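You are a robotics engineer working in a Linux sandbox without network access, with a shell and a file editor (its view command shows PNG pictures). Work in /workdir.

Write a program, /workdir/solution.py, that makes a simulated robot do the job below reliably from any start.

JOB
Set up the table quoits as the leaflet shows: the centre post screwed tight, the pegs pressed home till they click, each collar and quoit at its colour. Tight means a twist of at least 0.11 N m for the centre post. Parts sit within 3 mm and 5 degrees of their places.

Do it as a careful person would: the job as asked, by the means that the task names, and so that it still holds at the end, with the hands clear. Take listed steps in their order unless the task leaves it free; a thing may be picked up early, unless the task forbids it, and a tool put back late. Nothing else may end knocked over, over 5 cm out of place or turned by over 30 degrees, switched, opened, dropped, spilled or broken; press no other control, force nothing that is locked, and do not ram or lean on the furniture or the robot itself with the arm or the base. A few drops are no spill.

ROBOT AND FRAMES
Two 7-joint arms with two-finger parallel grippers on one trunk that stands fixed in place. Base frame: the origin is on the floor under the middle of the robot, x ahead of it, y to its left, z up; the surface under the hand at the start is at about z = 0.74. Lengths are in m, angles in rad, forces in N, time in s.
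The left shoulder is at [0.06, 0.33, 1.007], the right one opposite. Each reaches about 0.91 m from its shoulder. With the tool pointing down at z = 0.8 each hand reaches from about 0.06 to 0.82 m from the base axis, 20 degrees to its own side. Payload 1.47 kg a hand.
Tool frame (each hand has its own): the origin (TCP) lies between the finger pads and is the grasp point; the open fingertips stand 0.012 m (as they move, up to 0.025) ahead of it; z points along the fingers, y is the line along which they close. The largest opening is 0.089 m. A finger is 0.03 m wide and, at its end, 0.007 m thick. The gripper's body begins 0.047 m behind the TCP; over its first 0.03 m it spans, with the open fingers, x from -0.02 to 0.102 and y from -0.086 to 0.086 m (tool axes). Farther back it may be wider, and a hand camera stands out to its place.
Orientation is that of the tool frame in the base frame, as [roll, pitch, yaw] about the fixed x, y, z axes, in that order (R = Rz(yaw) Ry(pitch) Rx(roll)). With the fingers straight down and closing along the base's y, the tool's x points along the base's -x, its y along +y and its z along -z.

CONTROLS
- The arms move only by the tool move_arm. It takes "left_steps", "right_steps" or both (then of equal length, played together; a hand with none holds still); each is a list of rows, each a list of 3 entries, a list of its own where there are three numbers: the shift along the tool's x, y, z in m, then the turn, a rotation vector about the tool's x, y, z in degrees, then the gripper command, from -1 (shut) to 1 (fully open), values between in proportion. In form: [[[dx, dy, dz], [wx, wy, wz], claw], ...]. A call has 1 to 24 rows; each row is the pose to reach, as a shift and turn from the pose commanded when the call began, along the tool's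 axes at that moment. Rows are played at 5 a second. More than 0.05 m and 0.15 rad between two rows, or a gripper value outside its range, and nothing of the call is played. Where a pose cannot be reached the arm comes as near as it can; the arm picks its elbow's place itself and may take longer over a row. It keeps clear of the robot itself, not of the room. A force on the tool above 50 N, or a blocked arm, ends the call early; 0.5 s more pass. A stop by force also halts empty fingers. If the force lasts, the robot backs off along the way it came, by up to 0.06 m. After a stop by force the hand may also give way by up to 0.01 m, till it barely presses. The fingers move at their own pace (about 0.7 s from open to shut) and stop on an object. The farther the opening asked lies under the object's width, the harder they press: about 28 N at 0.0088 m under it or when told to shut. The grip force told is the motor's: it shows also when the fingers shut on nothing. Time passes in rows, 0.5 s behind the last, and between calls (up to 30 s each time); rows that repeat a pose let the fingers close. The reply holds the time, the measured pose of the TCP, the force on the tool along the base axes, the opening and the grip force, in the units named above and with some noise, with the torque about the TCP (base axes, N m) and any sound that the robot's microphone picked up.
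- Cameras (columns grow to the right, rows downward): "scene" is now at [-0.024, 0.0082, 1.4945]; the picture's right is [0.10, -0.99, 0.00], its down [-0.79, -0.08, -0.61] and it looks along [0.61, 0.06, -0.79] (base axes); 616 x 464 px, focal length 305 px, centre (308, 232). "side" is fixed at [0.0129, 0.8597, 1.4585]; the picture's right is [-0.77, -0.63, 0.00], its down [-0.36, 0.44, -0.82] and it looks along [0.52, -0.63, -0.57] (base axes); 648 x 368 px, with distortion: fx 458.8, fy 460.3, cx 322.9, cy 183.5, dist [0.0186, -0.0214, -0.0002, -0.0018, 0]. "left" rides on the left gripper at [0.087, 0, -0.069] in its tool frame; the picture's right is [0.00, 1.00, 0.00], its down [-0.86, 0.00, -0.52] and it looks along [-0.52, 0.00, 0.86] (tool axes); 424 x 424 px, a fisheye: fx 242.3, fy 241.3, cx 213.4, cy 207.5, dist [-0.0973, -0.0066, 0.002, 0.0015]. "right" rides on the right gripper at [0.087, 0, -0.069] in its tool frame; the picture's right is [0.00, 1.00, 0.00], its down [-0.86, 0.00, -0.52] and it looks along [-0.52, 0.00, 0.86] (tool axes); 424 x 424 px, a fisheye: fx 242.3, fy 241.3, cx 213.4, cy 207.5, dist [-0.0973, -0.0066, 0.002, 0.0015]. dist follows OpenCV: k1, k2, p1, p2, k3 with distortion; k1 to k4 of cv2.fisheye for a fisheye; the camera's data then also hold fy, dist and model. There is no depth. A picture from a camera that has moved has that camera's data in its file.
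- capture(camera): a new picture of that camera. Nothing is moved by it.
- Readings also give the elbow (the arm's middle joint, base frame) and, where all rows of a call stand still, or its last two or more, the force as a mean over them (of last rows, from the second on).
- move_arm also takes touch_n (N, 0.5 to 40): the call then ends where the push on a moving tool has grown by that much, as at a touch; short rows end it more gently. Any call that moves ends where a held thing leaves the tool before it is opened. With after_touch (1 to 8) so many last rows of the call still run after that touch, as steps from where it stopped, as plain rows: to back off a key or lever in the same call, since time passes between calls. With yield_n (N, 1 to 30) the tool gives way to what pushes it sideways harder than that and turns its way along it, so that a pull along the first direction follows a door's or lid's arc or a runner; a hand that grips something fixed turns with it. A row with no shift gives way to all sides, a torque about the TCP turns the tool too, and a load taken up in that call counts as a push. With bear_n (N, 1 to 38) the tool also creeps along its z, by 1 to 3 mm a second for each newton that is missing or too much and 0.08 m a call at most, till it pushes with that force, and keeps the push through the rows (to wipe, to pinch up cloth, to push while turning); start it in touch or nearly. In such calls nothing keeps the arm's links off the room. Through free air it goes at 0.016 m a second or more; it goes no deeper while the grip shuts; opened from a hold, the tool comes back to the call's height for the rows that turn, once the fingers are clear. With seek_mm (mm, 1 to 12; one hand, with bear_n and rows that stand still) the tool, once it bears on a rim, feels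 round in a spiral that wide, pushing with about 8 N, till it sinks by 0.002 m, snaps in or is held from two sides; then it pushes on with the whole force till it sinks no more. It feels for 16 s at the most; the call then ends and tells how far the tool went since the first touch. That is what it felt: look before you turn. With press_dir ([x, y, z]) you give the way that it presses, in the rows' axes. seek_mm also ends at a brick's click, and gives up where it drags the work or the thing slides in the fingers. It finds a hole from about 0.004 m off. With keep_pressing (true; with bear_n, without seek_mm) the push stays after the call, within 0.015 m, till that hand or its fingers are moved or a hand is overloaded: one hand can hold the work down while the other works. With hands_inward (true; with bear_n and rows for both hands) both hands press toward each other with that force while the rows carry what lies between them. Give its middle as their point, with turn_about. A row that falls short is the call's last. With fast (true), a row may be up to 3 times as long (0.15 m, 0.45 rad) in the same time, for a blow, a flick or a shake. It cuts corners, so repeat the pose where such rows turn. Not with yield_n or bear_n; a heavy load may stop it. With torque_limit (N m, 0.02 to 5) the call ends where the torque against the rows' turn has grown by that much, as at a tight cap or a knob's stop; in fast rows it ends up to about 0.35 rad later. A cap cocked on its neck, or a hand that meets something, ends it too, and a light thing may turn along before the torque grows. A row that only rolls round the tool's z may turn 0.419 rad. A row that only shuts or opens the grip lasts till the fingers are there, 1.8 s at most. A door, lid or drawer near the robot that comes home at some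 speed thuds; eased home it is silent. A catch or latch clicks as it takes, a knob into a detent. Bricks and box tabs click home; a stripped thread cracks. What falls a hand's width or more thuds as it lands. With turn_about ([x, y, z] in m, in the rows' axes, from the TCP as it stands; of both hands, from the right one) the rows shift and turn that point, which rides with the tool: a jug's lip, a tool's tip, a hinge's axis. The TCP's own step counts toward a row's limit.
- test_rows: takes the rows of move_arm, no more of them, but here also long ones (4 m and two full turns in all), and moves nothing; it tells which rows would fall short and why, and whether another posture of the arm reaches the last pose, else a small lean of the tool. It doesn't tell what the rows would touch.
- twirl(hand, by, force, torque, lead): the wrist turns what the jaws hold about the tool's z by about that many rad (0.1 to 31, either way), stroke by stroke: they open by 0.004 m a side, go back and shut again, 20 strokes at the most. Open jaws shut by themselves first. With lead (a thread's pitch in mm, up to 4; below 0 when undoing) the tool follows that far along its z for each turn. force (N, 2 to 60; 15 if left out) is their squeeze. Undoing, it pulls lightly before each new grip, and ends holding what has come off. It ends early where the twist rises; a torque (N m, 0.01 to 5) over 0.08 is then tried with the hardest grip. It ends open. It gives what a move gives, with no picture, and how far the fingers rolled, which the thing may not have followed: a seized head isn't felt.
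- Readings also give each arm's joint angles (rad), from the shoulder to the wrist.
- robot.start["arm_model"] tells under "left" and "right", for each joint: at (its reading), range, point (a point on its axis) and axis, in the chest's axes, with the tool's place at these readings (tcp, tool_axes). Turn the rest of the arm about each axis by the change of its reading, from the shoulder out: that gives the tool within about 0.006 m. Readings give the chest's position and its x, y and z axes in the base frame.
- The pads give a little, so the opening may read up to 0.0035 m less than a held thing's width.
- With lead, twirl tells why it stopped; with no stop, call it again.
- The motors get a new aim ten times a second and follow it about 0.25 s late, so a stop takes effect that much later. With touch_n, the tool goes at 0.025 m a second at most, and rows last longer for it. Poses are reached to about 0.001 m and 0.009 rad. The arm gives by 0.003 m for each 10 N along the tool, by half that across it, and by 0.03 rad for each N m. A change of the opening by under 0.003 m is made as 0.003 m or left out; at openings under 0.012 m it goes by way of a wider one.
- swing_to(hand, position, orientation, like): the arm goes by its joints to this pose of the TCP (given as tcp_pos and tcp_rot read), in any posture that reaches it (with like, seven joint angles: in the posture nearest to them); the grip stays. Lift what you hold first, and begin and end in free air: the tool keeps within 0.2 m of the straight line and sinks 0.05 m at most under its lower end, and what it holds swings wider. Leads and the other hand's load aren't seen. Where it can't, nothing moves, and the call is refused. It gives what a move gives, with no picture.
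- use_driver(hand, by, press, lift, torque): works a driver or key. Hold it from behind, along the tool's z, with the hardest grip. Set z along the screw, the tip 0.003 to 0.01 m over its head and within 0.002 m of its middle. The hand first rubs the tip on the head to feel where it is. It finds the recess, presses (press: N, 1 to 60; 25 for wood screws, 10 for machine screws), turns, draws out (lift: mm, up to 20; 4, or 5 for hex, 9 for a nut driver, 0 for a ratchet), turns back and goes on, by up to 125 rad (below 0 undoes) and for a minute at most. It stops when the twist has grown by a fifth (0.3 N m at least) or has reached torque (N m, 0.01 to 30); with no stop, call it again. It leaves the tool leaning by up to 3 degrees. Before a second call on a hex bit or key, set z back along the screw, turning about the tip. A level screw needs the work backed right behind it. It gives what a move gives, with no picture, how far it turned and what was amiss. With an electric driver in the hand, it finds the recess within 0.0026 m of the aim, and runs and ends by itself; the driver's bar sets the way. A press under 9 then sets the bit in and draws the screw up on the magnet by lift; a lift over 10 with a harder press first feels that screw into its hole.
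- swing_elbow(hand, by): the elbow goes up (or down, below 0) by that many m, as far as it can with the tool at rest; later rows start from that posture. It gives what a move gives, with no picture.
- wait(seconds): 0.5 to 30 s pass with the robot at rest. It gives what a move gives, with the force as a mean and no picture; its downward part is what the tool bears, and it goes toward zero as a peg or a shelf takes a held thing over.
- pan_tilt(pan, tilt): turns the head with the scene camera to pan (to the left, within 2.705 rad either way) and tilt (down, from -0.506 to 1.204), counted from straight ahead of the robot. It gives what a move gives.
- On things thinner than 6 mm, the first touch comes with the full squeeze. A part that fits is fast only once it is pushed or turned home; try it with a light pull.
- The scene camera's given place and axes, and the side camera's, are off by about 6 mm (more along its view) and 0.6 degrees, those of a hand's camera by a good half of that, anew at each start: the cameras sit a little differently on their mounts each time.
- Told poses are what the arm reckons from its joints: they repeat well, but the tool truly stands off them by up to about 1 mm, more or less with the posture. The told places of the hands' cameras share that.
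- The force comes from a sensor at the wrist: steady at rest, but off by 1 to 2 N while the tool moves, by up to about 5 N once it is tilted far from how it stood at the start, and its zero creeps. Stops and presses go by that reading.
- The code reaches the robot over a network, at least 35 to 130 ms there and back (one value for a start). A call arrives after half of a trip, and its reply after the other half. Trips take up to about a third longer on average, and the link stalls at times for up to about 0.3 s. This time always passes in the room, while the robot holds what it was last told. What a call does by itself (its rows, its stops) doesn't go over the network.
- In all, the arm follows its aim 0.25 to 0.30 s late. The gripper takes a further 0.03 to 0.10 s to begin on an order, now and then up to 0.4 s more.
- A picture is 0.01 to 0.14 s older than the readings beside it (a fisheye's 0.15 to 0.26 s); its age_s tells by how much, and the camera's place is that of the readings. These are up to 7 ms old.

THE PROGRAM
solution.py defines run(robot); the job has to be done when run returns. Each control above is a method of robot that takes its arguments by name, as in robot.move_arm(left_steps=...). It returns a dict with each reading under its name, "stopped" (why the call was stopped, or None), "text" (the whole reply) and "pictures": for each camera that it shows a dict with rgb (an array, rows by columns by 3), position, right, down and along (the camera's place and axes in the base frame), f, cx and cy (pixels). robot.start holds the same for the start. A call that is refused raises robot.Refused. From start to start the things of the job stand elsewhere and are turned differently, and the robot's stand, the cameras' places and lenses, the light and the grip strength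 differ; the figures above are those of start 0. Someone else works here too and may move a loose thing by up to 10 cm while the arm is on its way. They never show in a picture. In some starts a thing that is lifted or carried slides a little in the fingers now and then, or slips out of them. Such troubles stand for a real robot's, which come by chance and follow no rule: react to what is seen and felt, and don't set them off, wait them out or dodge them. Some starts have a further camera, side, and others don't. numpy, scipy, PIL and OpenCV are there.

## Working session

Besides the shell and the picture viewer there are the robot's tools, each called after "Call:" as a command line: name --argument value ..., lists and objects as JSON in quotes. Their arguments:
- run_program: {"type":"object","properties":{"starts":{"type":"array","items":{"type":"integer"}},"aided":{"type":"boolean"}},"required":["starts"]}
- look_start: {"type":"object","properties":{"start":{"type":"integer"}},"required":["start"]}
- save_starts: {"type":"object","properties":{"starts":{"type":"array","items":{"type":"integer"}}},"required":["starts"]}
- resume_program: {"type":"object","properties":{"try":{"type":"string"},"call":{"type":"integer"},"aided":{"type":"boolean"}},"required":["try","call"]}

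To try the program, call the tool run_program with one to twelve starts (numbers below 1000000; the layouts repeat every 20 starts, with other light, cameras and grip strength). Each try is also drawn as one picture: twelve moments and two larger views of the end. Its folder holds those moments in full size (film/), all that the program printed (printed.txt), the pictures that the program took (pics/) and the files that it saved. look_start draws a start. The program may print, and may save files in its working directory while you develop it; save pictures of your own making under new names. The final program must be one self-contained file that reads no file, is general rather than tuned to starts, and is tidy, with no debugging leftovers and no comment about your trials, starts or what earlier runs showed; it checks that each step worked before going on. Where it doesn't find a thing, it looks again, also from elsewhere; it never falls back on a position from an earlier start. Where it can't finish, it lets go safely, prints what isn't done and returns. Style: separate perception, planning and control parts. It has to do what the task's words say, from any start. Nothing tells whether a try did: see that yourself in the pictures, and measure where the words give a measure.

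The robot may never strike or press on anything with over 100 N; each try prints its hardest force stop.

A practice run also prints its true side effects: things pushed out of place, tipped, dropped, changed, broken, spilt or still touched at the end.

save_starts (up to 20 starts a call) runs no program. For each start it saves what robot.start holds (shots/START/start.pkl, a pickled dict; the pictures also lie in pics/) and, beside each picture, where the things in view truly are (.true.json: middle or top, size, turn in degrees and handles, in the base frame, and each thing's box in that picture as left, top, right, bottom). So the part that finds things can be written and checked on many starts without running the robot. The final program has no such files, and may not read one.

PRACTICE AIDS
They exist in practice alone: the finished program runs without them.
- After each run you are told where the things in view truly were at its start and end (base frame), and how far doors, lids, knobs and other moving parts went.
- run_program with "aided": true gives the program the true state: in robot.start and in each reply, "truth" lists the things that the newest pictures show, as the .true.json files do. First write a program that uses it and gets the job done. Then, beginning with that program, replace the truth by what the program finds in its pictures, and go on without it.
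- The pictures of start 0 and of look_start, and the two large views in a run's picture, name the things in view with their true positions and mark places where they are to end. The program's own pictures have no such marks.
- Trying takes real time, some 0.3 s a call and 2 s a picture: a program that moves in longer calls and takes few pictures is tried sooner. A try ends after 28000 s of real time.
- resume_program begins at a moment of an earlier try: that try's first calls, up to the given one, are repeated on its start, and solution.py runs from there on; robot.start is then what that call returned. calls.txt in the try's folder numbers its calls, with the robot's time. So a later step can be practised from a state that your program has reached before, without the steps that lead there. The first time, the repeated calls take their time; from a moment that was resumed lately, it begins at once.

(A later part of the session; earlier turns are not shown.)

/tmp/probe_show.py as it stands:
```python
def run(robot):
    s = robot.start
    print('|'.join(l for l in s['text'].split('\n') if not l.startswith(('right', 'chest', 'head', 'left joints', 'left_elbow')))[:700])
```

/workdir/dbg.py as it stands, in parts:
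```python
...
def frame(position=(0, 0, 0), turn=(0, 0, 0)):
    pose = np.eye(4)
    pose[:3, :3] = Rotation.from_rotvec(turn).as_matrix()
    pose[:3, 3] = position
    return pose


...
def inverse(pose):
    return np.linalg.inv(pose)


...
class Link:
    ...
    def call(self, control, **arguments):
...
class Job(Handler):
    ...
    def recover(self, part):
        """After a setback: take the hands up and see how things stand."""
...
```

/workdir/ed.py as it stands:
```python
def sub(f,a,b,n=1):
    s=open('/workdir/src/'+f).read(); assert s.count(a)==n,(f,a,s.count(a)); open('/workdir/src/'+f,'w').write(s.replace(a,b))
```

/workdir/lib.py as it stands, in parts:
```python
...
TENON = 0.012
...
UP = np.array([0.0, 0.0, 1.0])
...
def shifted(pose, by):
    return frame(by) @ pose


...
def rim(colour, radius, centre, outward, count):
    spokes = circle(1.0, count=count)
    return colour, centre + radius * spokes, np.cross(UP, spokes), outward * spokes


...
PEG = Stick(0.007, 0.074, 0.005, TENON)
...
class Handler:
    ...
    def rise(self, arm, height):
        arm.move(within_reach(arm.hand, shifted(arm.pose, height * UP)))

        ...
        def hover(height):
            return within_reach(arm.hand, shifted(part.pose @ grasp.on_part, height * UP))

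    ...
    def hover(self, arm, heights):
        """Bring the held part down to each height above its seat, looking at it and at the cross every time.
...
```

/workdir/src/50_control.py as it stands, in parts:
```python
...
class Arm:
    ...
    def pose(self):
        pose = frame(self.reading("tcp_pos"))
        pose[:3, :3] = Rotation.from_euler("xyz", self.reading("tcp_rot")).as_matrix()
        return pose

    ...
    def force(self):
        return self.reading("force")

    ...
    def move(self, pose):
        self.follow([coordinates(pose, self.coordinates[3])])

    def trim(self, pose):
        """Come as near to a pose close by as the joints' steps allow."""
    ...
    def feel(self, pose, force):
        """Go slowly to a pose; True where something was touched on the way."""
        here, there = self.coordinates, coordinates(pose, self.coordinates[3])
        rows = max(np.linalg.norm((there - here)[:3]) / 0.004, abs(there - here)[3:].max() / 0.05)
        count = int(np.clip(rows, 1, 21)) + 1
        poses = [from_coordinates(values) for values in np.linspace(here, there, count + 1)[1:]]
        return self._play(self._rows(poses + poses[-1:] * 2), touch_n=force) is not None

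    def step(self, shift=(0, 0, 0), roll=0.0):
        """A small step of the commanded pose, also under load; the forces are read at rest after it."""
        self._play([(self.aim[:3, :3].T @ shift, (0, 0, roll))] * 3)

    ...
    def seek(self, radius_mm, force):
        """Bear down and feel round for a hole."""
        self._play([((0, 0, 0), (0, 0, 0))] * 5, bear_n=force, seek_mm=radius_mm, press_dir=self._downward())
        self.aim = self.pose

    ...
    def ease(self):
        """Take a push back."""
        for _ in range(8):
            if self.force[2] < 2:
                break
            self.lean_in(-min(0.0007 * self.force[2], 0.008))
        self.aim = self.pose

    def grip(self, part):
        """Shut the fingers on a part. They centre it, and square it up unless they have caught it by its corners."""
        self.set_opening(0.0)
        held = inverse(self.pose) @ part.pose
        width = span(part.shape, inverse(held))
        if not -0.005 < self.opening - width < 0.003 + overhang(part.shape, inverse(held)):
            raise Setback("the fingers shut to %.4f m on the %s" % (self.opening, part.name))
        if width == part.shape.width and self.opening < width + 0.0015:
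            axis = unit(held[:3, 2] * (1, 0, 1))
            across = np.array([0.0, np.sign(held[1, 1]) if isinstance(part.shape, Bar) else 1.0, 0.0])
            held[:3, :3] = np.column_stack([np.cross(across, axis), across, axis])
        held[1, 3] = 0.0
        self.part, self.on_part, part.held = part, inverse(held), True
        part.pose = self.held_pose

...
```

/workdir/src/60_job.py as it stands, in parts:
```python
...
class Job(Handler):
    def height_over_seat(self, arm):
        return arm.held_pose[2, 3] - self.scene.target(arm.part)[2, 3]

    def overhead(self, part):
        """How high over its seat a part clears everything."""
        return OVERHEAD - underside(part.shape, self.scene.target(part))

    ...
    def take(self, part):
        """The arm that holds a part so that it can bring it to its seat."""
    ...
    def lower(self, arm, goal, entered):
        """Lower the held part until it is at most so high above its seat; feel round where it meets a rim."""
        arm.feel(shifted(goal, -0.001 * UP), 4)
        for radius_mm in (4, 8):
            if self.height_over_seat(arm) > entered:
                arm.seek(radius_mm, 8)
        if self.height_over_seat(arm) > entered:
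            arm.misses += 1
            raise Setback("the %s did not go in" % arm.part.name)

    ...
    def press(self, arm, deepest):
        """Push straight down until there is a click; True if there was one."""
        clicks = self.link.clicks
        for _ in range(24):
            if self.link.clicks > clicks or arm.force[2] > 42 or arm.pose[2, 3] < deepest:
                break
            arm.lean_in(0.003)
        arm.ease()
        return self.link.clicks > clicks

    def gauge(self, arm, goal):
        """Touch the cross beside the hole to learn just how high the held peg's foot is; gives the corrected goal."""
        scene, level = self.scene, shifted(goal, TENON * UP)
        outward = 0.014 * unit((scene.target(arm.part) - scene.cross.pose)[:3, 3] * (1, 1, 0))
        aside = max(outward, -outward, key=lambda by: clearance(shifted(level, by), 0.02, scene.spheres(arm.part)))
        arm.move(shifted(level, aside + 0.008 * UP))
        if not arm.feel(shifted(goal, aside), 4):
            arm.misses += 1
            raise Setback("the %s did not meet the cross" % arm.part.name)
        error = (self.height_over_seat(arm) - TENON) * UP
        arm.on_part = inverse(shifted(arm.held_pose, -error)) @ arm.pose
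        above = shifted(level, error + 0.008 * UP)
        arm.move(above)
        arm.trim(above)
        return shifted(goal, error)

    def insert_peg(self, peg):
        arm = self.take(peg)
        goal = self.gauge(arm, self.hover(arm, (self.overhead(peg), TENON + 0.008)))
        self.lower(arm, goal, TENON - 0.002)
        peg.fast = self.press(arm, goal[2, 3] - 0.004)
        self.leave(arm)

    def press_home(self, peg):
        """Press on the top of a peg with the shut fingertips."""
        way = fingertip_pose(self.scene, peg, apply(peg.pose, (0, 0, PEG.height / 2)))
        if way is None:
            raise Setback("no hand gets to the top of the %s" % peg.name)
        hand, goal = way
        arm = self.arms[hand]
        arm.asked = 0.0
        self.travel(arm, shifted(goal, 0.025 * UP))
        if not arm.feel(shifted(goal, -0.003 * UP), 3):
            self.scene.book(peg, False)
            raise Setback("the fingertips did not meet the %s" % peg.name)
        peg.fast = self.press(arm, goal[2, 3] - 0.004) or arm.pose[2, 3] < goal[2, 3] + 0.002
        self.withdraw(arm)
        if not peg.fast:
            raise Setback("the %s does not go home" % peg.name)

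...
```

Call:
resume_program --try "041_start145" --call 261 --aided true

```text
start 145: the program ran to its end; ended at 530 s after 7 calls; force stops 0; side effects: quoit peg2 is still touched; picture: runs/048_start145/film.png
truly, at the start (base frame, m): lower cross bar middle [0.655, 0.1, 0.757], turned -90.0 degrees; upper cross bar middle [0.471, 0.402, 0.756], turned -93.0 degrees; red collar middle [0.651, 0.36, 0.754], turned -126.0 degrees; red quoit middle [0.671, -0.302, 0.753], turned -8.0 degrees; blue collar middle [0.592, 0.542, 0.754], turned -73.0 degrees; blue quoit middle [0.529, -0.139, 0.753], turned 105.0 degrees; yellow collar middle [0.637, 0.286, 0.754], turned 86.0 degrees; yellow quoit middle [0.649, -0.217, 0.753], turned -92.0 degrees; green collar middle [0.614, 0.415, 0.754], turned -90.0 degrees; green quoit middle [0.5, -0.248, 0.753], turned -40.0 degrees; white collar middle [0.614, 0.469, 0.754], turned -90.0 degrees; white quoit middle [0.677, -0.132, 0.753], turned 117.0 degrees; centre post middle [0.699, 0.309, 0.79], turned -90.0 degrees; peg middle [0.699, 0.514, 0.788], turned -90.0 degrees; peg middle [0.699, 0.464, 0.788], turned -90.0 degrees; peg middle [0.699, 0.414, 0.788], turned -90.0 degrees
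truly, at the end (base frame, m): lower cross bar middle [0.658, 0.104, 0.757], turned -90.0 degrees; upper cross bar middle [0.658, 0.105, 0.75], turned 1.0 degrees; red collar middle [0.65, 0.36, 0.754], turned -126.0 degrees; red quoit middle [0.671, -0.302, 0.753], turned -8.0 degrees; blue collar middle [0.592, 0.542, 0.754], turned -73.0 degrees; blue quoit middle [0.529, -0.139, 0.753], turned 105.0 degrees; yellow collar middle [0.636, 0.286, 0.754], turned 85.0 degrees; yellow quoit middle [0.649, -0.217, 0.753], turned -92.0 degrees; green collar middle [0.614, 0.415, 0.754], turned -90.0 degrees; green quoit middle [0.5, -0.248, 0.753], turned -40.0 degrees; white collar middle [0.614, 0.469, 0.754], turned -90.0 degrees; white quoit middle [0.677, -0.132, 0.753], turned 117.0 degrees; centre post middle [0.658, 0.104, 0.802], turned -129.0 degrees; peg middle [0.699, 0.514, 0.788], turned -90.0 degrees; peg middle [0.699, 0.464, 0.788], turned -90.0 degrees; peg middle [0.749, 0.106, 0.785], turned 176.0 degrees
start [0.7486 0.1055 0.8231] F [-0.5, -1.9, 2.4] w 0.014 peg-tcp [ -0.6  -0.5 -38.1] tilt 1 []
0.002 [0.7491 0.1065 0.8234] F [-0.1, 0.3, -1.5] w 0.014 peg-tcp [ -1.1  -0.5 -38.4] tilt 1 []
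[-0.37, 0.02, -0.56] [0.01, -0.06, -0.05]
0.002 [0.7491 0.1058 0.8257] F [-0.6, 0.0, -2.0] w 0.014 peg-tcp [ -1.1   0.2 -38.7] tilt 0 []
[-0.55, -0.02, -2.04] [-0.02, -0.12, 0.01]
0.002 [0.7493 0.106  0.8281] F [0.1, 0.0, -1.8] w 0.014 peg-tcp [ -0.3   0.  -38.1] tilt 0 []
[-0.11, 0.03, -1.99] [-0.01, -0.12, 0.0]
0.002 [0.7495 0.1059 0.8296] F [-0.7, 0.1, -2.1] w 0.014 peg-tcp [ -0.5   0.1 -38.6] tilt 0 []
[-0.75, 0.11, -2.15] [-0.03, -0.12, -0.01]
0.004 [0.7491 0.1057 0.8337] F [0.0, 0.1, -1.7] w 0.014 peg-tcp [ -1.1   0.3 -38.7] tilt 0 []
[-0.16, 0.1, -2.13] [-0.01, -0.14, -0.02]
-0.012 [0.7493 0.1059 0.8231] F [-0.6, 0.5, 1.5] w 0.014 peg-tcp [ -0.3   0.1 -38.1] tilt 1 []
[-0.75, 0.58, 1.05] [0.0, -0.02, 0.0]
```

```bash
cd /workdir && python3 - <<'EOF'
from ed import sub
f='src/60_job.py'
sub(f,'''        """Lower the held part until it is at most so high above its seat; feel round where it meets a rim."""
        arm.feel(shifted(goal, -0.001 * UP), 4)
        for radius_mm in (4, 8):
            if self.height_over_seat(arm) > entered:
                arm.seek(radius_mm, 8)
        if self.height_over_seat(arm) > entered:
            arm.misses += 1
''','''        """Lower the held part until it clicks or is at most so high above its seat; feel round where it meets a rim."""
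        clicks, unloaded = self.link.clicks, arm.force[2]

        def is_in():
            return self.link.clicks > clicks or self.height_over_seat(arm) <= entered

        arm.feel(shifted(goal, -0.001 * UP), 4)
        for radius_mm in (4, 8):
            if not is_in():
                arm.seek(radius_mm, 8)
        if not is_in() and not (arm.part.shape is PEG and arm.is_held_back(unloaded)):
            arm.misses += 1
''')
sub(f,'''        arm.move(shifted(level, aside + 0.008 * UP))
        if not arm.feel(shifted(goal, aside), 4):
''','''        arm.move(shifted(arm.pose, aside))
        if not arm.feel(shifted(goal, aside - 0.006 * UP), 4):
''')
sub(f,'''        above = shifted(level, error + 0.008 * UP)
        arm.move(above)
        arm.trim(above)
''','''        above = shifted(level, error + 0.008 * UP)
        self.rise(arm, 0.008)
        arm.move(above)
        arm.trim(above)
''')
sub(f,'''        arm = self.take(peg)
        goal = self.gauge(arm, self.hover(arm, (self.overhead(peg), TENON + 0.008)))
        self.lower(arm, goal, TENON - 0.002)
        peg.fast = self.press(arm, goal[2, 3] - 0.004)
''','''        """The camera hardly tells how far a peg has sunk between the pads, so it stays high until it is gauged."""
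        arm = self.take(peg)
        goal = self.gauge(arm, self.hover(arm, (self.overhead(peg), TENON + 0.036)))
        clicks = self.link.clicks
        self.lower(arm, goal, TENON - 0.002)
        peg.fast = self.link.clicks > clicks or self.press(arm, goal[2, 3] - 0.004)
''')
sub(f,'''        """Press on the top of a peg with the shut fingertips."""
''','''        """Press on the top of a peg with the shut fingertips. One that is low and stands the full push is home too."""
''')
sub(f,'''arm.pose[2, 3] < goal[2, 3] + 0.002
''','''arm.pose[2, 3] < goal[2, 3] + TENON / 2
''')
sub('src/50_control.py','''    def grip(self, part):
''','''    def is_held_back(self, unloaded):
        """Try the held part with a light pull, given the upward force read in free air; if it is caught, go back."""
        self.ease()
        self.step(0.006 * UP)
        caught = self.force[2] < unloaded - 1.0
        if caught:
            self.step(-0.006 * UP)
        return caught

    def grip(self, part):
''')
EOF
./build.sh dev && awk 'length>120{print FILENAME": "FNR}' src/*.py; sed -n '/def gauge/,/def thread_ring/p' src/60_job.py; cat /tmp/probe_state.py; cat build.sh
```

```text
    def gauge(self, arm, goal):
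        """Touch the cross beside the hole to learn just how high the held peg's foot is; gives the corrected goal."""
        scene, level = self.scene, shifted(goal, TENON * UP)
        outward = 0.014 * unit((scene.target(arm.part) - scene.cross.pose)[:3, 3] * (1, 1, 0))
        aside = max(outward, -outward, key=lambda by: clearance(shifted(level, by), 0.02, scene.spheres(arm.part)))
        arm.move(shifted(level, aside + 0.008 * UP))
        if not arm.feel(shifted(goal, aside), 4):
            arm.misses += 1
            raise Setback("the %s did not meet the cross" % arm.part.name)
        error = (self.height_over_seat(arm) - TENON) * UP
        arm.on_part = inverse(shifted(arm.held_pose, -error)) @ arm.pose
        above = shifted(level, error + 0.008 * UP)
        arm.move(above)
        arm.trim(above)
        return shifted(goal, error)

    def insert_peg(self, peg):
        arm = self.take(peg)
        goal = self.gauge(arm, self.hover(arm, (self.overhead(peg), TENON + 0.008)))
        self.lower(arm, goal, TENON - 0.002)
        peg.fast = self.press(arm, goal[2, 3] - 0.004)
        self.leave(arm)

    def press_home(self, peg):
        """Press on the top of a peg with the shut fingertips."""
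        way = fingertip_pose(self.scene, peg, apply(peg.pose, (0, 0, PEG.height / 2)))
        if way is None:
            raise Setback("no hand gets to the top of the %s" % peg.name)
        hand, goal = way
        arm = self.arms[hand]
        arm.asked = 0.0
        self.travel(arm, shifted(goal, 0.025 * UP))
        if not arm.feel(shifted(goal, -0.003 * UP), 3):
            self.scene.book(peg, False)
            raise Setback("the fingertips did not meet the %s" % peg.name)
        peg.fast = self.press(arm, goal[2, 3] - 0.004) or arm.pose[2, 3] < goal[2, 3] + 0.002
        self.withdraw(arm)
        if not peg.fast:
            raise Setback("the %s does not go home" % peg.name)

    def thread_ring(self, ring):


import glob, json
from PIL import Image
def _bearings(self):
    T2C = frame(CAMERA_AT); a = unit(CAMERA_ALONG); T2C[:3, :3] = np.column_stack([(0, 1, 0), np.cross(a, (0, 1, 0)), a])
    L = []
    for n in sorted(glob.glob('/workdir/runs/%s/pics/*.png' % _RUN)):
        if n.split('/')[-1].startswith('000') or len(L) >= 17: continue
        h = n[:-4].split('_')[-1]; p = json.load(open(n[:-4] + '.json')); p['rgb'] = np.array(Image.open(n).convert('RGB'))
        v = View(p, self.arms[h].camera, np.eye(4), FULL_OPENING); v.tool = v.told @ inverse(T2C); L.append(v)
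    S = self.scene; S.find_cross(Plan(L[:7])); S.read_surroundings(Plan(L[:7]))
    for vs in (L[7:12], L[12:17]):
        m, p, match = calibrate(vs, S.cross.shape, S.cross.pose); vs[0].camera.mount = m; S.move_cross(p)
    P = Plan(L[:7]); S.read_surroundings(P); S.find_parts(P)
    for p in S.parts[:_SEATED]: S.book(p, True); p.fast = isinstance(p.shape, Stick)
    self.recover(S.parts[_SEATED])
Job.get_bearings = _bearings
_ring0 = Job.thread_ring
def _ring(self, ring):
    if self.scene.parts.index(ring) > _SEATED + _MORE: raise RuntimeError("probe over")
    _ring0(self, ring)
Job.thread_ring = _ring
#!/bin/bash
# ./build.sh lib | dev | final
cd /workdir; cat src/[0-9]*.py > lib.py; cat lib.py debug.py > dbg.py
[ "$1" = dev ] && cp dbg.py solution.py; [ "$1" = final ] && cp lib.py solution.py
python3 -c "import lib, dbg"Traceback (most recent call last):
  File "<stdin>", line 3, in <module>
  File "/workdir/ed.py", line 2, in sub
    s=open('/workdir/src/'+f).read(); assert s.count(a)==n,(f,a,s.count(a)); open('/workdir/src/'+f,'w').write(s.replace(a,b))
      ~~~~^^^^^^^^^^^^^^^^^^^
FileNotFoundError: [Errno 2] No such file or directory: '/workdir/src/src/60_job.py'
```

```bash
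cd /workdir && python3 - <<'EOF'
from ed import sub
f='60_job.py'
sub(f,'''        """Lower the held part until it is at most so high above its seat; feel round where it meets a rim."""
        arm.feel(shifted(goal, -0.001 * UP), 4)
        for radius_mm in (4, 8):
            if self.height_over_seat(arm) > entered:
                arm.seek(radius_mm, 8)
        if self.height_over_seat(arm) > entered:
            arm.misses += 1
''','''        """Lower the held part until it clicks or is at most so high over its seat; feel round where it meets a rim."""
        clicks, unloaded = self.link.clicks, arm.force[2]

        def is_in():
            return self.link.clicks > clicks or self.height_over_seat(arm) <= entered

        arm.feel(shifted(goal, -0.001 * UP), 4)
        for radius_mm in (4, 8):
            if not is_in():
                arm.seek(radius_mm, 8)
        if not is_in() and not (arm.part.shape is PEG and arm.is_held_back(unloaded)):
            arm.misses += 1
''')
sub(f,'''        arm.move(shifted(level, aside + 0.008 * UP))
        if not arm.feel(shifted(goal, aside), 4):
''','''        arm.move(shifted(arm.aim, aside))
        if not arm.feel(shifted(goal, aside - 0.006 * UP), 4):
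''')
sub(f,'''        above = shifted(level, error + 0.008 * UP)
        arm.move(above)
        arm.trim(above)
''','''        above = shifted(level, error + 0.008 * UP)
        arm.move(shifted(above, aside))
        arm.move(above)
        arm.trim(above)
''')
sub(f,'''        arm = self.take(peg)
        goal = self.gauge(arm, self.hover(arm, (self.overhead(peg), TENON + 0.008)))
        self.lower(arm, goal, TENON - 0.002)
        peg.fast = self.press(arm, goal[2, 3] - 0.004)
''','''        """The camera hardly tells how far a peg has sunk between the pads, so it stays high until it is gauged."""
        arm = self.take(peg)
        goal = self.gauge(arm, self.hover(arm, (self.overhead(peg), TENON + 0.036)))
        clicks = self.link.clicks
        self.lower(arm, goal, TENON - 0.002)
        peg.fast = self.link.clicks > clicks or self.press(arm, goal[2, 3] - 0.004)
''')
sub(f,'''        """Press on the top of a peg with the shut fingertips."""
''','''        """Press on the top of a peg with the shut fingertips. One that is low and stands the full push is home too."""
''')
sub(f,'''arm.pose[2, 3] < goal[2, 3] + 0.002
''','''arm.pose[2, 3] < goal[2, 3] + TENON / 2
''')
sub('50_control.py','''    def grip(self, part):
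''','''    def is_held_back(self, unloaded):
        """Try the held part with a light pull, given the upward force read in free air; if it is caught, go back."""
        self.ease()
        self.step(0.006 * UP)
        caught = self.force[2] < unloaded - 1.0
        if caught:
            self.step(-0.006 * UP)
        return caught

    def grip(self, part):
''')
EOF
./build.sh dev && awk 'length>120{print FILENAME": "FNR}' src/*.py; sed -n '/def gauge/,/def press_home/p' src/60_job.py; sed -n 315,375p src/40_plan.py
```

```text
    def gauge(self, arm, goal):
        """Touch the cross beside the hole to learn just how high the held peg's foot is; gives the corrected goal."""
        scene, level = self.scene, shifted(goal, TENON * UP)
        outward = 0.014 * unit((scene.target(arm.part) - scene.cross.pose)[:3, 3] * (1, 1, 0))
        aside = max(outward, -outward, key=lambda by: clearance(shifted(level, by), 0.02, scene.spheres(arm.part)))
        arm.move(shifted(arm.aim, aside))
        if not arm.feel(shifted(goal, aside - 0.006 * UP), 4):
            arm.misses += 1
            raise Setback("the %s did not meet the cross" % arm.part.name)
        error = (self.height_over_seat(arm) - TENON) * UP
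        arm.on_part = inverse(shifted(arm.held_pose, -error)) @ arm.pose
        above = shifted(level, error + 0.008 * UP)
        arm.move(shifted(above, aside))
        arm.move(above)
        arm.trim(above)
        return shifted(goal, error)

    def insert_peg(self, peg):
        """The camera hardly tells how far a peg has sunk between the pads, so it stays high until it is gauged."""
        arm = self.take(peg)
        goal = self.gauge(arm, self.hover(arm, (self.overhead(peg), TENON + 0.036)))
        clicks = self.link.clicks
        self.lower(arm, goal, TENON - 0.002)
        peg.fast = self.link.clicks > clicks or self.press(arm, goal[2, 3] - 0.004)
        self.leave(arm)

    def press_home(self, peg):


def within_reach(hand, pose):
    """The pose, drawn back toward the shoulder as far as the arm needs."""
    for _ in range(40):
        if posture(hand, pose)[0] < LONGEST_STRETCH - 0.002:
            break
        pose = shifted(pose, 0.005 * unit((SHOULDER[hand] - pose[:3, 3]) * (1, 1, 0)))
    return pose


def viewpoint(scene, hand, point, height, heading, tilt):
    """A free pose with the camera at that height, looking at a point; None if there is none."""
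    turned = hand_pose((0, 0, 0), heading, tilt)
    along = turned[:3, :3] @ CAMERA_ALONG
    eye = point + along * (height - point[2]) / along[2]
    pose = within_reach(hand, shifted(turned, eye - turned[:3, :3] @ CAMERA_AT))
    free = np.isfinite(strain(hand, pose)) and clearance(pose, FULL_OPENING, scene.spheres()) > 0.015
    return pose if free else None


def lowest_point(pose, opening, load):
    tips = apply(pose, grid((-0.015, 0.015), (-opening / 2, opening / 2), [fingertip(opening)]))
    held = carried(pose, load)
    return min(tips[:, 2].min(), (held[:, 2] - held[:, 3]).min(initial=np.inf))


def route(hand, start, goal, opening, spheres, load=NO_SPHERES):
    """Waypoints, as coordinates, that lead up, across and down to the goal; load is in the tool frame."""
    goal = coordinates(goal, bearing(hand, goal[:3, 3]))

    def is_free(a, b):
        count = int(max(np.linalg.norm((b - a)[:3]) / 0.015, abs(b - a)[3:].max() / 0.12)) + 2
        for values in np.linspace(a, b, count):
            pose = from_coordinates(values)
            near = around(spheres, values, 0.25)
            held = carried(pose, load[::1 + len(load) // 40])
            gaps = np.linalg.norm(held[:, None, :3] - near[:, :3], axis=2) - held[:, 3:] - near[:, 3]
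            if min(clearance(pose, opening, near), gaps.min(initial=1)) < 0.01:
                return False
        return True

    def raised(end, rise, back):
        pose = from_coordinates(end)
        rise += max(0.0, OVERHEAD - lowest_point(pose, opening, load))
        return np.r_[within_reach(hand, shifted(pose, (-back, 0, rise)))[:3, 3], end[3:]]

    for rise, back in ((0, 0), (0.02, 0), (0.04, 0), (0.02, 0.05), (0.06, 0.1), (0.12, 0.2)):
        middle = [raised(start, rise, 0), raised(start, rise, back), raised(goal, rise, back), raised(goal, rise, 0)]
        if all(is_free(a, b) for a, b in zip(middle, middle[1:])):
            return middle + [goal]
    raise Setback("there is no free way for the %s hand" % hand)
```

```bash
cd /workdir && cp /tmp/probe_state.py probe_state.py && cp /tmp/probe_show.py probe_show.py && python3 - <<'EOF'
s=open('probe_state.py').read()
a=s.replace("    self.recover(S.parts[_SEATED])\n","""    arm = self.arms['left']; peg = S.parts[3]; arm.asked = 0.0
    arm.part, peg.held = peg, True
    arm.on_part = inverse(peg.pose) @ shifted(arm.pose, -0.02 * UP)
""")
open('/tmp/p145.py','w').write(open('dbg.py').read()+"_RUN, _SEATED, _MORE = '041_start145', 3, 0\n"+a)
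b=s.replace("    self.recover(S.parts[_SEATED])\n","    S.parts[3].fast = False\n    self.recover(S.parts[_SEATED])\n")
open('/tmp/p139.py','w').write(open('dbg.py').read()+"_RUN, _SEATED, _MORE = '041_start139', 4, 0\n"+b)
EOF
cp /tmp/p145.py solution.py
```

```text
(no output)
```

Call:
resume_program --try "041_start145" --call 238 --aided true

```text
start 145: the program ran to its end; ended at 718 s after 139 calls; force stops 0; side effects: none; picture: runs/049_start145/film.png
truly, at the start (base frame, m): lower cross bar middle [0.655, 0.1, 0.757], turned -90.0 degrees; upper cross bar middle [0.471, 0.402, 0.756], turned -93.0 degrees; red collar middle [0.651, 0.36, 0.754], turned -126.0 degrees; red quoit middle [0.671, -0.302, 0.753], turned -8.0 degrees; blue collar middle [0.592, 0.542, 0.754], turned -73.0 degrees; blue quoit middle [0.529, -0.139, 0.753], turned 105.0 degrees; yellow collar middle [0.637, 0.286, 0.754], turned 86.0 degrees; yellow quoit middle [0.649, -0.217, 0.753], turned -92.0 degrees; green collar middle [0.614, 0.415, 0.754], turned -90.0 degrees; green quoit middle [0.5, -0.248, 0.753], turned -40.0 degrees; white collar middle [0.614, 0.469, 0.754], turned -90.0 degrees; white quoit middle [0.677, -0.132, 0.753], turned 117.0 degrees; centre post middle [0.699, 0.309, 0.79], turned -90.0 degrees; peg middle [0.699, 0.514, 0.788], turned -90.0 degrees; peg middle [0.699, 0.464, 0.788], turned -90.0 degrees; peg middle [0.699, 0.414, 0.788], turned -90.0 degrees
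truly, at the end (base frame, m): lower cross bar middle [0.653, 0.099, 0.757], turned -91.0 degrees; upper cross bar middle [0.652, 0.099, 0.75], turned 0.0 degrees; red collar middle [0.65, 0.359, 0.754], turned -126.0 degrees; red quoit middle [0.671, -0.302, 0.753], turned -8.0 degrees; blue collar middle [0.592, 0.542, 0.754], turned -73.0 degrees; blue quoit middle [0.529, -0.139, 0.753], turned 105.0 degrees; yellow collar middle [0.636, 0.286, 0.754], turned 85.0 degrees; yellow quoit middle [0.649, -0.217, 0.753], turned -92.0 degrees; green collar middle [0.614, 0.414, 0.754], turned -90.0 degrees; green quoit middle [0.5, -0.248, 0.753], turned -40.0 degrees; white collar middle [0.614, 0.468, 0.754], turned -90.0 degrees; white quoit middle [0.677, -0.132, 0.753], turned 117.0 degrees; centre post middle [0.653, 0.099, 0.802], turned -130.0 degrees; peg middle [0.562, 0.1, 0.785], turned -134.0 degrees; peg middle [0.652, 0.188, 0.785], turned 122.0 degrees; peg middle [0.742, 0.099, 0.785], turned -180.0 degrees
Setback while trying to put in the peg for yellow: the peg for yellow left the fingers.
Stopped: probe over.
Not done: put on the blue collar; put on the green collar; put on the yellow collar; put on the red collar; put on the white collar; put on the blue quoit; put on the green quoit; put on the yellow quoit; put on the red quoit; put on the white quoit.
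calls 139 t 717.9 cpu 45
```

```bash
cd /workdir && grep -v "found\|transfer\|leaflet" runs/049_start145/trace.txt | sed -n 1,75p | cut -c1-190; cp /tmp/p139.py solution.py
```

```text
0 t0   cross True [0.6583 0.1018 0.75  ] y-0.0 l0.0 m0.75/212 
0 t0   calib 5 [ 1.2  2.3 -1.5] [-2.3 -2.6 -0.3] [0.6558 0.0998 0.75  ] y0.0 l0.0 0.85 
0 t0   calib 5 [-0.3 -2.  -1.9] [-4.5  8.7  3.3] [0.6556 0.0997 0.75  ] y-0.1 l0.0 0.85 
0 t0   dt 9.5
1 t479   INHAND peg for green [-1.4  1.  -1.2  0.8] F [-0.1, 0.0, -0.1]
2 t479   held peg for green [-0.  0.  0.] 0.88 0.32 /34 true [-1.4  1.  -1.2  0.8] at [ 0.74  0.1   0.92 -0.7  -0.15 -0.19]
2 t479   cross True [0.6579 0.098  0.75  ] y-0.4 l0.0 m0.96/246 | err [ 0.9  1.  -0. ] y-91.0 T0
5 t482   held peg for green [-0.  0.  0.] 0.83 0.24 /35 true [-1.4  1.  -1.2  0.8] at [ 0.75  0.1   0.86 -0.71 -0.15 -0.19]
5 t482   cross True [0.6573 0.0985 0.75  ] y-0.7 l0.0 m0.73/223 | err [ 0.3  1.5 -0. ] y-91.0 T0
8 t488      . l {'touch_n': 4} [0.7318, 0.0979, 0.8202] F [-0.3, 0.0, 0.5] Tz -0.01 w 0.014 ['stopped in row 12 (left hand): the force on the tool changed by as much as was asked; the comman
8 t488   over 11.3 | -
13 t495   GAUGE peg for green -0.7
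14 t497      . l {'touch_n': 4} [0.7457, 0.0976, 0.8154] F [-0.5, 0.1, -1.7] Tz -0.01 w 0.014 ['stopped in row 6 (left hand): the force on the tool changed by as much as was asked; the comma
14 t497   over 7.2 | -
14 t497   over 7.2 | -
14 t497   over 7.2 | -
14 t497 PRESS
15 t498      . l  [0.7452, 0.0976, 0.814] F [0.1, -0.3, -0.3] Tz 0.0 w 0.014 
16 t499      . l  [0.7449, 0.0978, 0.814] F [0.6, -1.1, 3.1] Tz 0.0 w 0.014 
17 t501      . l  [0.7449, 0.0978, 0.814] F [-0.9, -0.5, 6.6] Tz -0.01 w 0.014 
18 t502      . l  [0.7447, 0.0977, 0.8132] F [-0.9, 0.1, 9.1] Tz -0.02 w 0.014 
19 t503      . l  [0.7445, 0.0977, 0.8127] F [-0.4, 0.3, 11.3] Tz -0.01 w 0.014 
20 t504      . l  [0.7443, 0.0978, 0.8119] F [0.0, 0.5, 13.5] Tz -0.01 w 0.014 
21 t506      . l  [0.7441, 0.098, 0.8082] F [3.3, -0.8, 11.4] Tz 0.0 w 0.014 ['heard: snap']
22 t507      . l  [0.7444, 0.0978, 0.8082] F [1.8, -1.1, 4.4] Tz -0.01 w 0.014 
23 t508      . l  [0.7446, 0.0976, 0.8083] F [-0.5, -0.1, 3.0] Tz 0.0 w 0.014 
24 t509      . l  [0.7447, 0.0976, 0.8083] F [0.1, -0.4, 0.4] Tz 0.01 w 0.014 
25 t510      . l  [0.7447, 0.0975, 0.8091] F [-0.3, 0.1, 0.1] Tz 0.0 w 0.0255 
27 t512   cross True [0.6563 0.0983 0.75  ] y-0.5 l0.0 m0.89/243 | err [ 1.3  1.3 -0. ] y-91.0 T0
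27 t512   seated peg for green True 1 [-1.6  0.4 -1.7] l0.9 m1.00/94 | err [-0.3  0.9 -1.7] y-179.0 T1
27 t512 FETCH peg for yellow
29 t516   track peg for yellow True [0.7002 0.4646 0.7879] y-0.0 l0.3 m0.89/280 3 | err [ 1.2  0.6 -0.1] y-90.0 T0
30 t518      . l  [0.7003, 0.4652, 0.8829] F [-0.3, -0.1, -0.1] Tz 0.0 w 0.026 
32 t520   track peg for yellow True [0.7002 0.4641 0.7883] y-0.0 l0.4 m0.87/278 3 | err [1.2 0.1 0.3] y-90.0 T0
34 t524      . l {'touch_n': 4} [0.7008, 0.4639, 0.8102] F [-0.2, -0.1, 0.0] Tz -0.01 w 0.026 
35 t525      . l  [0.7007, 0.4641, 0.8103] F [-0.6, 0.3, -0.1] Tz -0.01 w 0.014 
36 t526   INHAND peg for yellow [-0.8  0.7  0.2  0.5] F [-0.1, 0.0, -0.3]
37 t526   held peg for yellow [-0. -0.  0.] 0.44 0.52 /17 true [-0.8  0.7  0.2  0.5] at [0.7  0.46 0.83 0.87 0.01 0.  ]
38 t531      . l  [0.5831, 0.1437, 0.9176] F [-0.1, -0.1, -0.1] Tz -0.02 w 0.0 ['heard: thud', 'stopped in row 20 (left hand): the held thing left the tool; the commanded pose is now the mea
38 t531 SETBACK the peg for yellow left the fingers
39 t532      . l  [0.5831, 0.1439, 0.9175] F [0.0, 0.1, -0.1] Tz -0.02 w 0.012 
40 t536 SURVEY peg for yellow
46 t551      . swing right [-0.567, -0.391, -0.016, 2.332, -0.005, 1.203, -0.576] 
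56 t567   cross True [0.6567 0.0976 0.75  ] y-0.3 l0.0 m0.80/366 | err [ 1.7  0.6 -0. ] y-91.0 T0
56 t567   dt 18.7
56 t567 FETCH peg for yellow
59 t599   track peg for yellow True [0.7005 0.5141 0.7878] y-0.0 l0.3 m0.90/280 3 | err [ 0.5  0.1 -0.2] y-90.0 T0
60 t601      . l  [0.7008, 0.5137, 0.8822] F [-0.2, 0.1, -0.1] Tz 0.0 w 0.0265 
62 t603   track peg for yellow True [0.7008 0.5139 0.7884] y-0.0 l0.5 m0.88/278 3 | err [ 0.8 -0.1  0.4] y-90.0 T0
64 t607      . l {'touch_n': 4} [0.7009, 0.5135, 0.8101] F [-0.1, -0.1, 0.0] Tz 0.0 w 0.0265 
65 t608      . l  [0.7009, 0.5137, 0.8102] F [-0.1, 0.4, 0.2] Tz -0.01 w 0.014 
66 t610   INHAND peg for yellow [-1.1  0.3  0.1  0.5] F [-0.2, 0.1, -0.2]
67 t610   held peg for yellow [ 0.  0. -0.] 0.24 0.40 /17 true [-1.1  0.3  0.1  0.5] at [ 0.7   0.51  0.83  0.35  0.01 -0.01]
70 t617   held peg for yellow [ 0. -0.  0.] 0.48 0.40 /17 true [-1.1  0.3  0.1  0.5] at [ 0.57  0.1   0.92 -0.35 -0.   -0.  ]
70 t617   cross True [0.6564 0.0976 0.75  ] y-0.4 l0.0 m0.99/335 | err [ 1.4  0.6 -0. ] y-91.0 T0
72 t619   held peg for yellow [ 0. -0.  0.] 0.40 0.40 /17 true [-1.1  0.3  0.1  0.5] at [ 0.57  0.1   0.85 -0.36 -0.   -0.  ]
72 t619   cross True [0.6558 0.0977 0.75  ] y-0.5 l0.0 m0.89/290 | err [ 0.8  0.7 -0. ] y-91.0 T0
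77 t628      . l {'touch_n': 4} [0.5803, 0.0981, 0.8193] F [-0.2, 0.0, -0.2] Tz -0.01 w 0.014 ['stopped in row 12 (left hand): the force on the tool changed by as much as was asked; the comm
77 t628   over 12.5 | -
79 t630   GAUGE peg for yellow 0.5
80 t632      . l {'touch_n': 4} [0.5654, 0.099, 0.8133] F [-0.7, 0.3, -1.5] Tz 0.0 w 0.014 ['stopped in row 6 (left hand): the force on the tool changed by as much as was asked; the commande
80 t632   over 6.0 | -
80 t632   over 6.0 | -
80 t632   over 6.0 | -
80 t632 PRESS
81 t633      . l  [0.5648, 0.0986, 0.8122] F [0.1, 0.3, 1.0] Tz -0.01 w 0.014 
82 t634      . l  [0.5646, 0.0987, 0.8121] F [0.0, -0.1, 4.4] Tz 0.0 w 0.014 
83 t636      . l  [0.5647, 0.0986, 0.8115] F [-0.4, 0.6, 8.3] Tz -0.01 w 0.014 
84 t637      . l  [0.5644, 0.0987, 0.8108] F [-0.4, 0.3, 11.2] Tz -0.01 w 0.014 
85 t638      . l  [0.5643, 0.0991, 0.8069] F [0.8, -0.4, 10.0] Tz -0.01 w 0.014 ['heard: snap']
86 t639      . l  [0.5634, 0.0997, 0.807] F [0.2, -0.7, 0.3] Tz -0.02 w 0.014 
87 t640      . l  [0.5633, 0.0999, 0.8068] F [-0.3, 0.0, 0.1] Tz -0.02 w 0.0255 
89 t642   cross True [0.6535 0.0985 0.75  ] y-0.9 l0.0 m0.94/300 | err [ 0.5  0.5 -0. ] y-91.0 T0
89 t642   seated peg for yellow True 1 [-1.2 -0.8 -0.4] l1.3 m0.70/93 | err [-0.6  0.1 -0.4] y-134.0 T0
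89 t642 FETCH peg for red
```

Call:
resume_program --try "041_start139" --call 230 --aided true

```text
start 139: the program ran to its end; ended at 641 s after 122 calls; force stops 0; side effects: none; picture: runs/050_start139/film.png
truly, at the start (base frame, m): lower cross bar middle [0.655, 0.1, 0.757], turned -90.0 degrees; upper cross bar middle [0.448, 0.242, 0.75], turned 93.0 degrees; red collar middle [0.563, 0.365, 0.754], turned -56.0 degrees; red quoit middle [0.639, -0.382, 0.752], turned 155.0 degrees; blue collar middle [0.62, 0.655, 0.746], turned 142.0 degrees; blue quoit middle [0.488, -0.125, 0.753], turned -72.0 degrees; yellow collar middle [0.591, 0.299, 0.754], turned 3.0 degrees; yellow quoit middle [0.656, -0.241, 0.753], turned -165.0 degrees; green collar middle [0.636, 0.409, 0.754], turned -86.0 degrees; green quoit middle [0.467, -0.258, 0.753], turned -70.0 degrees; white collar middle [0.61, 0.469, 0.754], turned -90.0 degrees; white quoit middle [0.588, -0.142, 0.753], turned 56.0 degrees; centre post middle [0.695, 0.31, 0.79], turned -90.0 degrees; peg middle [0.695, 0.515, 0.788], turned -90.0 degrees; peg middle [0.695, 0.465, 0.788], turned -90.0 degrees; peg middle [0.695, 0.415, 0.788], turned -90.0 degrees
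truly, at the end (base frame, m): lower cross bar middle [0.655, 0.102, 0.757], turned -88.0 degrees; upper cross bar middle [0.655, 0.102, 0.75], turned 2.0 degrees; red collar middle [0.563, 0.365, 0.754], turned -56.0 degrees; red quoit middle [0.639, -0.382, 0.752], turned 155.0 degrees; blue collar middle [0.62, 0.655, 0.746], turned 142.0 degrees; blue quoit middle [0.488, -0.125, 0.753], turned -72.0 degrees; yellow collar middle [0.591, 0.299, 0.754], turned 3.0 degrees; yellow quoit middle [0.656, -0.241, 0.753], turned -165.0 degrees; green collar middle [0.636, 0.409, 0.754], turned -86.0 degrees; green quoit middle [0.467, -0.258, 0.753], turned -70.0 degrees; white collar middle [0.61, 0.469, 0.754], turned -90.0 degrees; white quoit middle [0.588, -0.142, 0.753], turned 56.0 degrees; centre post middle [0.655, 0.102, 0.802], turned -126.0 degrees; peg middle [0.652, 0.192, 0.785], turned -119.0 degrees; peg middle [0.565, 0.099, 0.785], turned -167.0 degrees; peg middle [0.745, 0.105, 0.785], turned -168.0 degrees
Stopped: probe over.
Not done: put on the blue collar; put on the green collar; put on the yellow collar; put on the red collar; put on the white collar; put on the blue quoit; put on the green quoit; put on the yellow quoit; put on the red quoit; put on the white quoit.
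calls 122 t 641.1 cpu 35
```

```bash
cd /workdir && grep -n "PRESS_HOME" -A22 runs/050_start139/trace.txt | cut -c1-150 | head -30; grep "GAUGE\|SETBACK" runs/050_start139/trace.txt; python3 - <<'EOF'
s=open('/workdir/probe_state.py').read()
a=s.replace("    self.recover(S.parts[_SEATED])\n","""    arm = self.arms['left']; peg = S.parts[3]; arm.asked = 0.0
    arm.part, peg.held = peg, True
    R = arm.pose.copy(); R[:3, 3] = 0
    arm.on_part = frame((0, 0, 0.016)) @ R @ frame((0, 0, -0.006)); peg.pose = arm.held_pose
    T = self.link.call('wait', seconds=0.5)['truth']; T = T['things'] if isinstance(T, dict) else T
    print('true minus believed', min((np.array(t['centre']) - peg.pose[:3, 3] for t in T if 'peg' in t['name']), key=np.linalg.norm))
""").replace("Job.thread_ring = _ring","""Job.thread_ring = _ring
_ins0 = Job.insert_peg
def _ins(self, peg):
    if peg is not self.scene.parts[3]: raise RuntimeError('probe over')
    _ins0(self, peg)
Job.insert_peg = _ins""")
open('/tmp/p145b.py','w').write(open('/workdir/dbg.py').read()+"_RUN, _SEATED, _MORE = '041_start145', 3, 0\n"+a)
EOF
cp /tmp/p145b.py solution.py
```

```text
40:17 t479 PRESS_HOME peg for green
41-19 t497      . l {'touch_n': 3} [0.7485, 0.1018, 0.8484] F [0.0, 0.1, 1.6] Tz 0.01 w 0.0 ['stopped in row 8 (left hand): the force on the tool chan
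42-19 t497 PRESS
43-20 t498      . l  [0.748, 0.1017, 0.8482] F [0.2, 0.2, 4.6] Tz 0.01 w 0.0 
44-21 t499      . l  [0.7477, 0.1022, 0.8483] F [0.0, 0.1, 7.9] Tz 0.01 w 0.0 
45-22 t501      . l  [0.7472, 0.102, 0.8482] F [1.0, -0.3, 10.8] Tz 0.01 w 0.0 
46-23 t502      . l  [0.7472, 0.102, 0.8482] F [0.5, -0.1, 13.2] Tz 0.01 w 0.0 
47-24 t503      . l  [0.7473, 0.1019, 0.8482] F [-1.2, 0.8, 16.8] Tz 0.01 w 0.0 
48-25 t504      . l  [0.7469, 0.1022, 0.8482] F [1.7, -0.7, 20.2] Tz 0.01 w 0.0 
49-26 t506      . l  [0.7469, 0.1022, 0.8481] F [1.3, -0.3, 22.6] Tz 0.01 w 0.0 
50-27 t507      . l  [0.747, 0.1021, 0.8481] F [-0.5, 0.5, 26.4] Tz 0.0 w 0.0 
51-28 t508      . l  [0.7469, 0.1021, 0.8481] F [-0.3, 0.7, 29.6] Tz 0.0 w 0.0 
52-29 t509      . l  [0.7468, 0.1022, 0.8481] F [0.8, 0.6, 32.6] Tz -0.01 w 0.0 
53-30 t510      . l  [0.7466, 0.1023, 0.8481] F [2.1, -0.2, 35.8] Tz 0.0 w 0.0 
54-31 t512      . l  [0.7466, 0.1023, 0.8481] F [0.8, -0.2, 39.4] Tz 0.0 w 0.0 
55-32 t513      . l  [0.747, 0.1022, 0.8486] F [-1.2, 0.4, 3.0] Tz 0.0 w 0.0 ['stops so far: 1', 'stopped in row 3 (left hand): the arm was blocked; t
56-33 t514      . l  [0.7467, 0.1027, 0.8485] F [-0.3, 0.0, 5.6] Tz 0.01 w 0.0 ['stops so far: 1']
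57-34 t516      . l  [0.7461, 0.1025, 0.8481] F [0.9, -0.3, 8.2] Tz 0.0 w 0.0 ['stops so far: 1']
58-35 t517      . l  [0.7462, 0.1024, 0.8481] F [0.3, -0.2, 11.9] Tz 0.01 w 0.0 ['stops so far: 1']
59-36 t518      . l  [0.7461, 0.1024, 0.848] F [1.2, 0.0, 15.0] Tz 0.01 w 0.0 ['stops so far: 1']
60-37 t519      . l  [0.7461, 0.1024, 0.848] F [-0.3, 0.9, 18.7] Tz 0.01 w 0.0 ['stops so far: 1']
61-38 t520      . l  [0.746, 0.1025, 0.848] F [0.6, 0.7, 21.5] Tz 0.0 w 0.0 ['stops so far: 1']
62-39 t522      . l  [0.7459, 0.1025, 0.848] F [1.3, 0.7, 24.7] Tz -0.01 w 0.0 ['stops so far: 1']
72 t568   GAUGE peg for yellow 0.2
108 t619   GAUGE peg for red 0.4
```

Call:
resume_program --try "041_start145" --call 242 --aided true

```text
start 145: the program ran to its end; ended at 519 s after 26 calls; force stops 0; side effects: none; picture: runs/051_start145/film.png
truly, at the start (base frame, m): lower cross bar middle [0.655, 0.1, 0.757], turned -90.0 degrees; upper cross bar middle [0.471, 0.402, 0.756], turned -93.0 degrees; red collar middle [0.651, 0.36, 0.754], turned -126.0 degrees; red quoit middle [0.671, -0.302, 0.753], turned -8.0 degrees; blue collar middle [0.592, 0.542, 0.754], turned -73.0 degrees; blue quoit middle [0.529, -0.139, 0.753], turned 105.0 degrees; yellow collar middle [0.637, 0.286, 0.754], turned 86.0 degrees; yellow quoit middle [0.649, -0.217, 0.753], turned -92.0 degrees; green collar middle [0.614, 0.415, 0.754], turned -90.0 degrees; green quoit middle [0.5, -0.248, 0.753], turned -40.0 degrees; white collar middle [0.614, 0.469, 0.754], turned -90.0 degrees; white quoit middle [0.677, -0.132, 0.753], turned 117.0 degrees; centre post middle [0.699, 0.309, 0.79], turned -90.0 degrees; peg middle [0.699, 0.514, 0.788], turned -90.0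 degrees; peg middle [0.699, 0.464, 0.788], turned -90.0 degrees; peg middle [0.699, 0.414, 0.788], turned -90.0 degrees
truly, at the end (base frame, m): lower cross bar middle [0.656, 0.097, 0.757], turned -91.0 degrees; upper cross bar middle [0.656, 0.097, 0.75], turned 0.0 degrees; red collar middle [0.65, 0.36, 0.754], turned -126.0 degrees; red quoit middle [0.671, -0.302, 0.753], turned -8.0 degrees; blue collar middle [0.592, 0.542, 0.754], turned -73.0 degrees; blue quoit middle [0.529, -0.139, 0.753], turned 105.0 degrees; yellow collar middle [0.636, 0.286, 0.754], turned 85.0 degrees; yellow quoit middle [0.649, -0.217, 0.753], turned -92.0 degrees; green collar middle [0.614, 0.415, 0.754], turned -90.0 degrees; green quoit middle [0.5, -0.248, 0.753], turned -40.0 degrees; white collar middle [0.614, 0.469, 0.754], turned -90.0 degrees; white quoit middle [0.677, -0.132, 0.753], turned 117.0 degrees; centre post middle [0.656, 0.097, 0.802], turned -130.0 degrees; peg middle [0.699, 0.514, 0.788], turned -90.0 degrees; peg middle [0.699, 0.464, 0.788], turned -90.0 degrees; peg middle [0.745, 0.097, 0.785], turned -176.0 degrees
true minus believed [-0.0005  0.001  -0.0214]
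Stopped: probe over.
Not done: put in the peg for yellow; press home the peg for yellow; put in the peg for red; press home the peg for red; put on the blue collar; put on the green collar; put on the yellow collar; put on the red collar; put on the white collar; put on the blue quoit; put on the green quoit; put on the yellow quoit; put on the red quoit; put on the white quoit.
calls 26 t 518.8 cpu 18
```

```bash
cd /workdir && grep "GAUGE\|SETBACK\|snap\|ADOPT\|held" runs/051_start145/trace.txt | cut -c1-160; python3 - <<'EOF'
from ed import sub
sub('60_job.py','arm.force[2] > 42 or','arm.force[2] > 38.5 or')
EOF
./build.sh final && awk 'length>120{print FILENAME": "FNR}' solution.py; wc -l solution.py; cp solution.py old/final_052.py; cp -r src old/src_052; grep -n "truth\|open(\|pickle\|import " solution.py
```

```text
3 t485   held peg for green [-0. -0.  0.] 0.08 0.52 0.21 /10 true [-6.7  0.9 21.1 -0.1] at [ 0.74  0.1   0.92 -0.71 -0.16 -0.19]
6 t488   held peg for green [0. 0. 0.] 0.12 0.36 0.43 /12 true [-6.7  0.9 21.1 -0.1] at [ 0.75  0.1   0.85 -0.71 -0.16 -0.19]
10 t494   GAUGE peg for green 21.6
18 t505      . l  [0.7436, 0.0993, 0.828] F [1.1, -0.5, 11.8] Tz 0.0 w 0.0136 ['heard: snap']
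2151 solution.py
7:import collections
8:import contextlib
9:import itertools
11:import cv2
12:import numpy as np
13:from scipy.spatial.transform import Rotation
1291:    def is_open(shift):
1299:    shifts = [shift for length in (0.03, 0.045) for shift in circle(length, count=16) if is_open(shift)]
```

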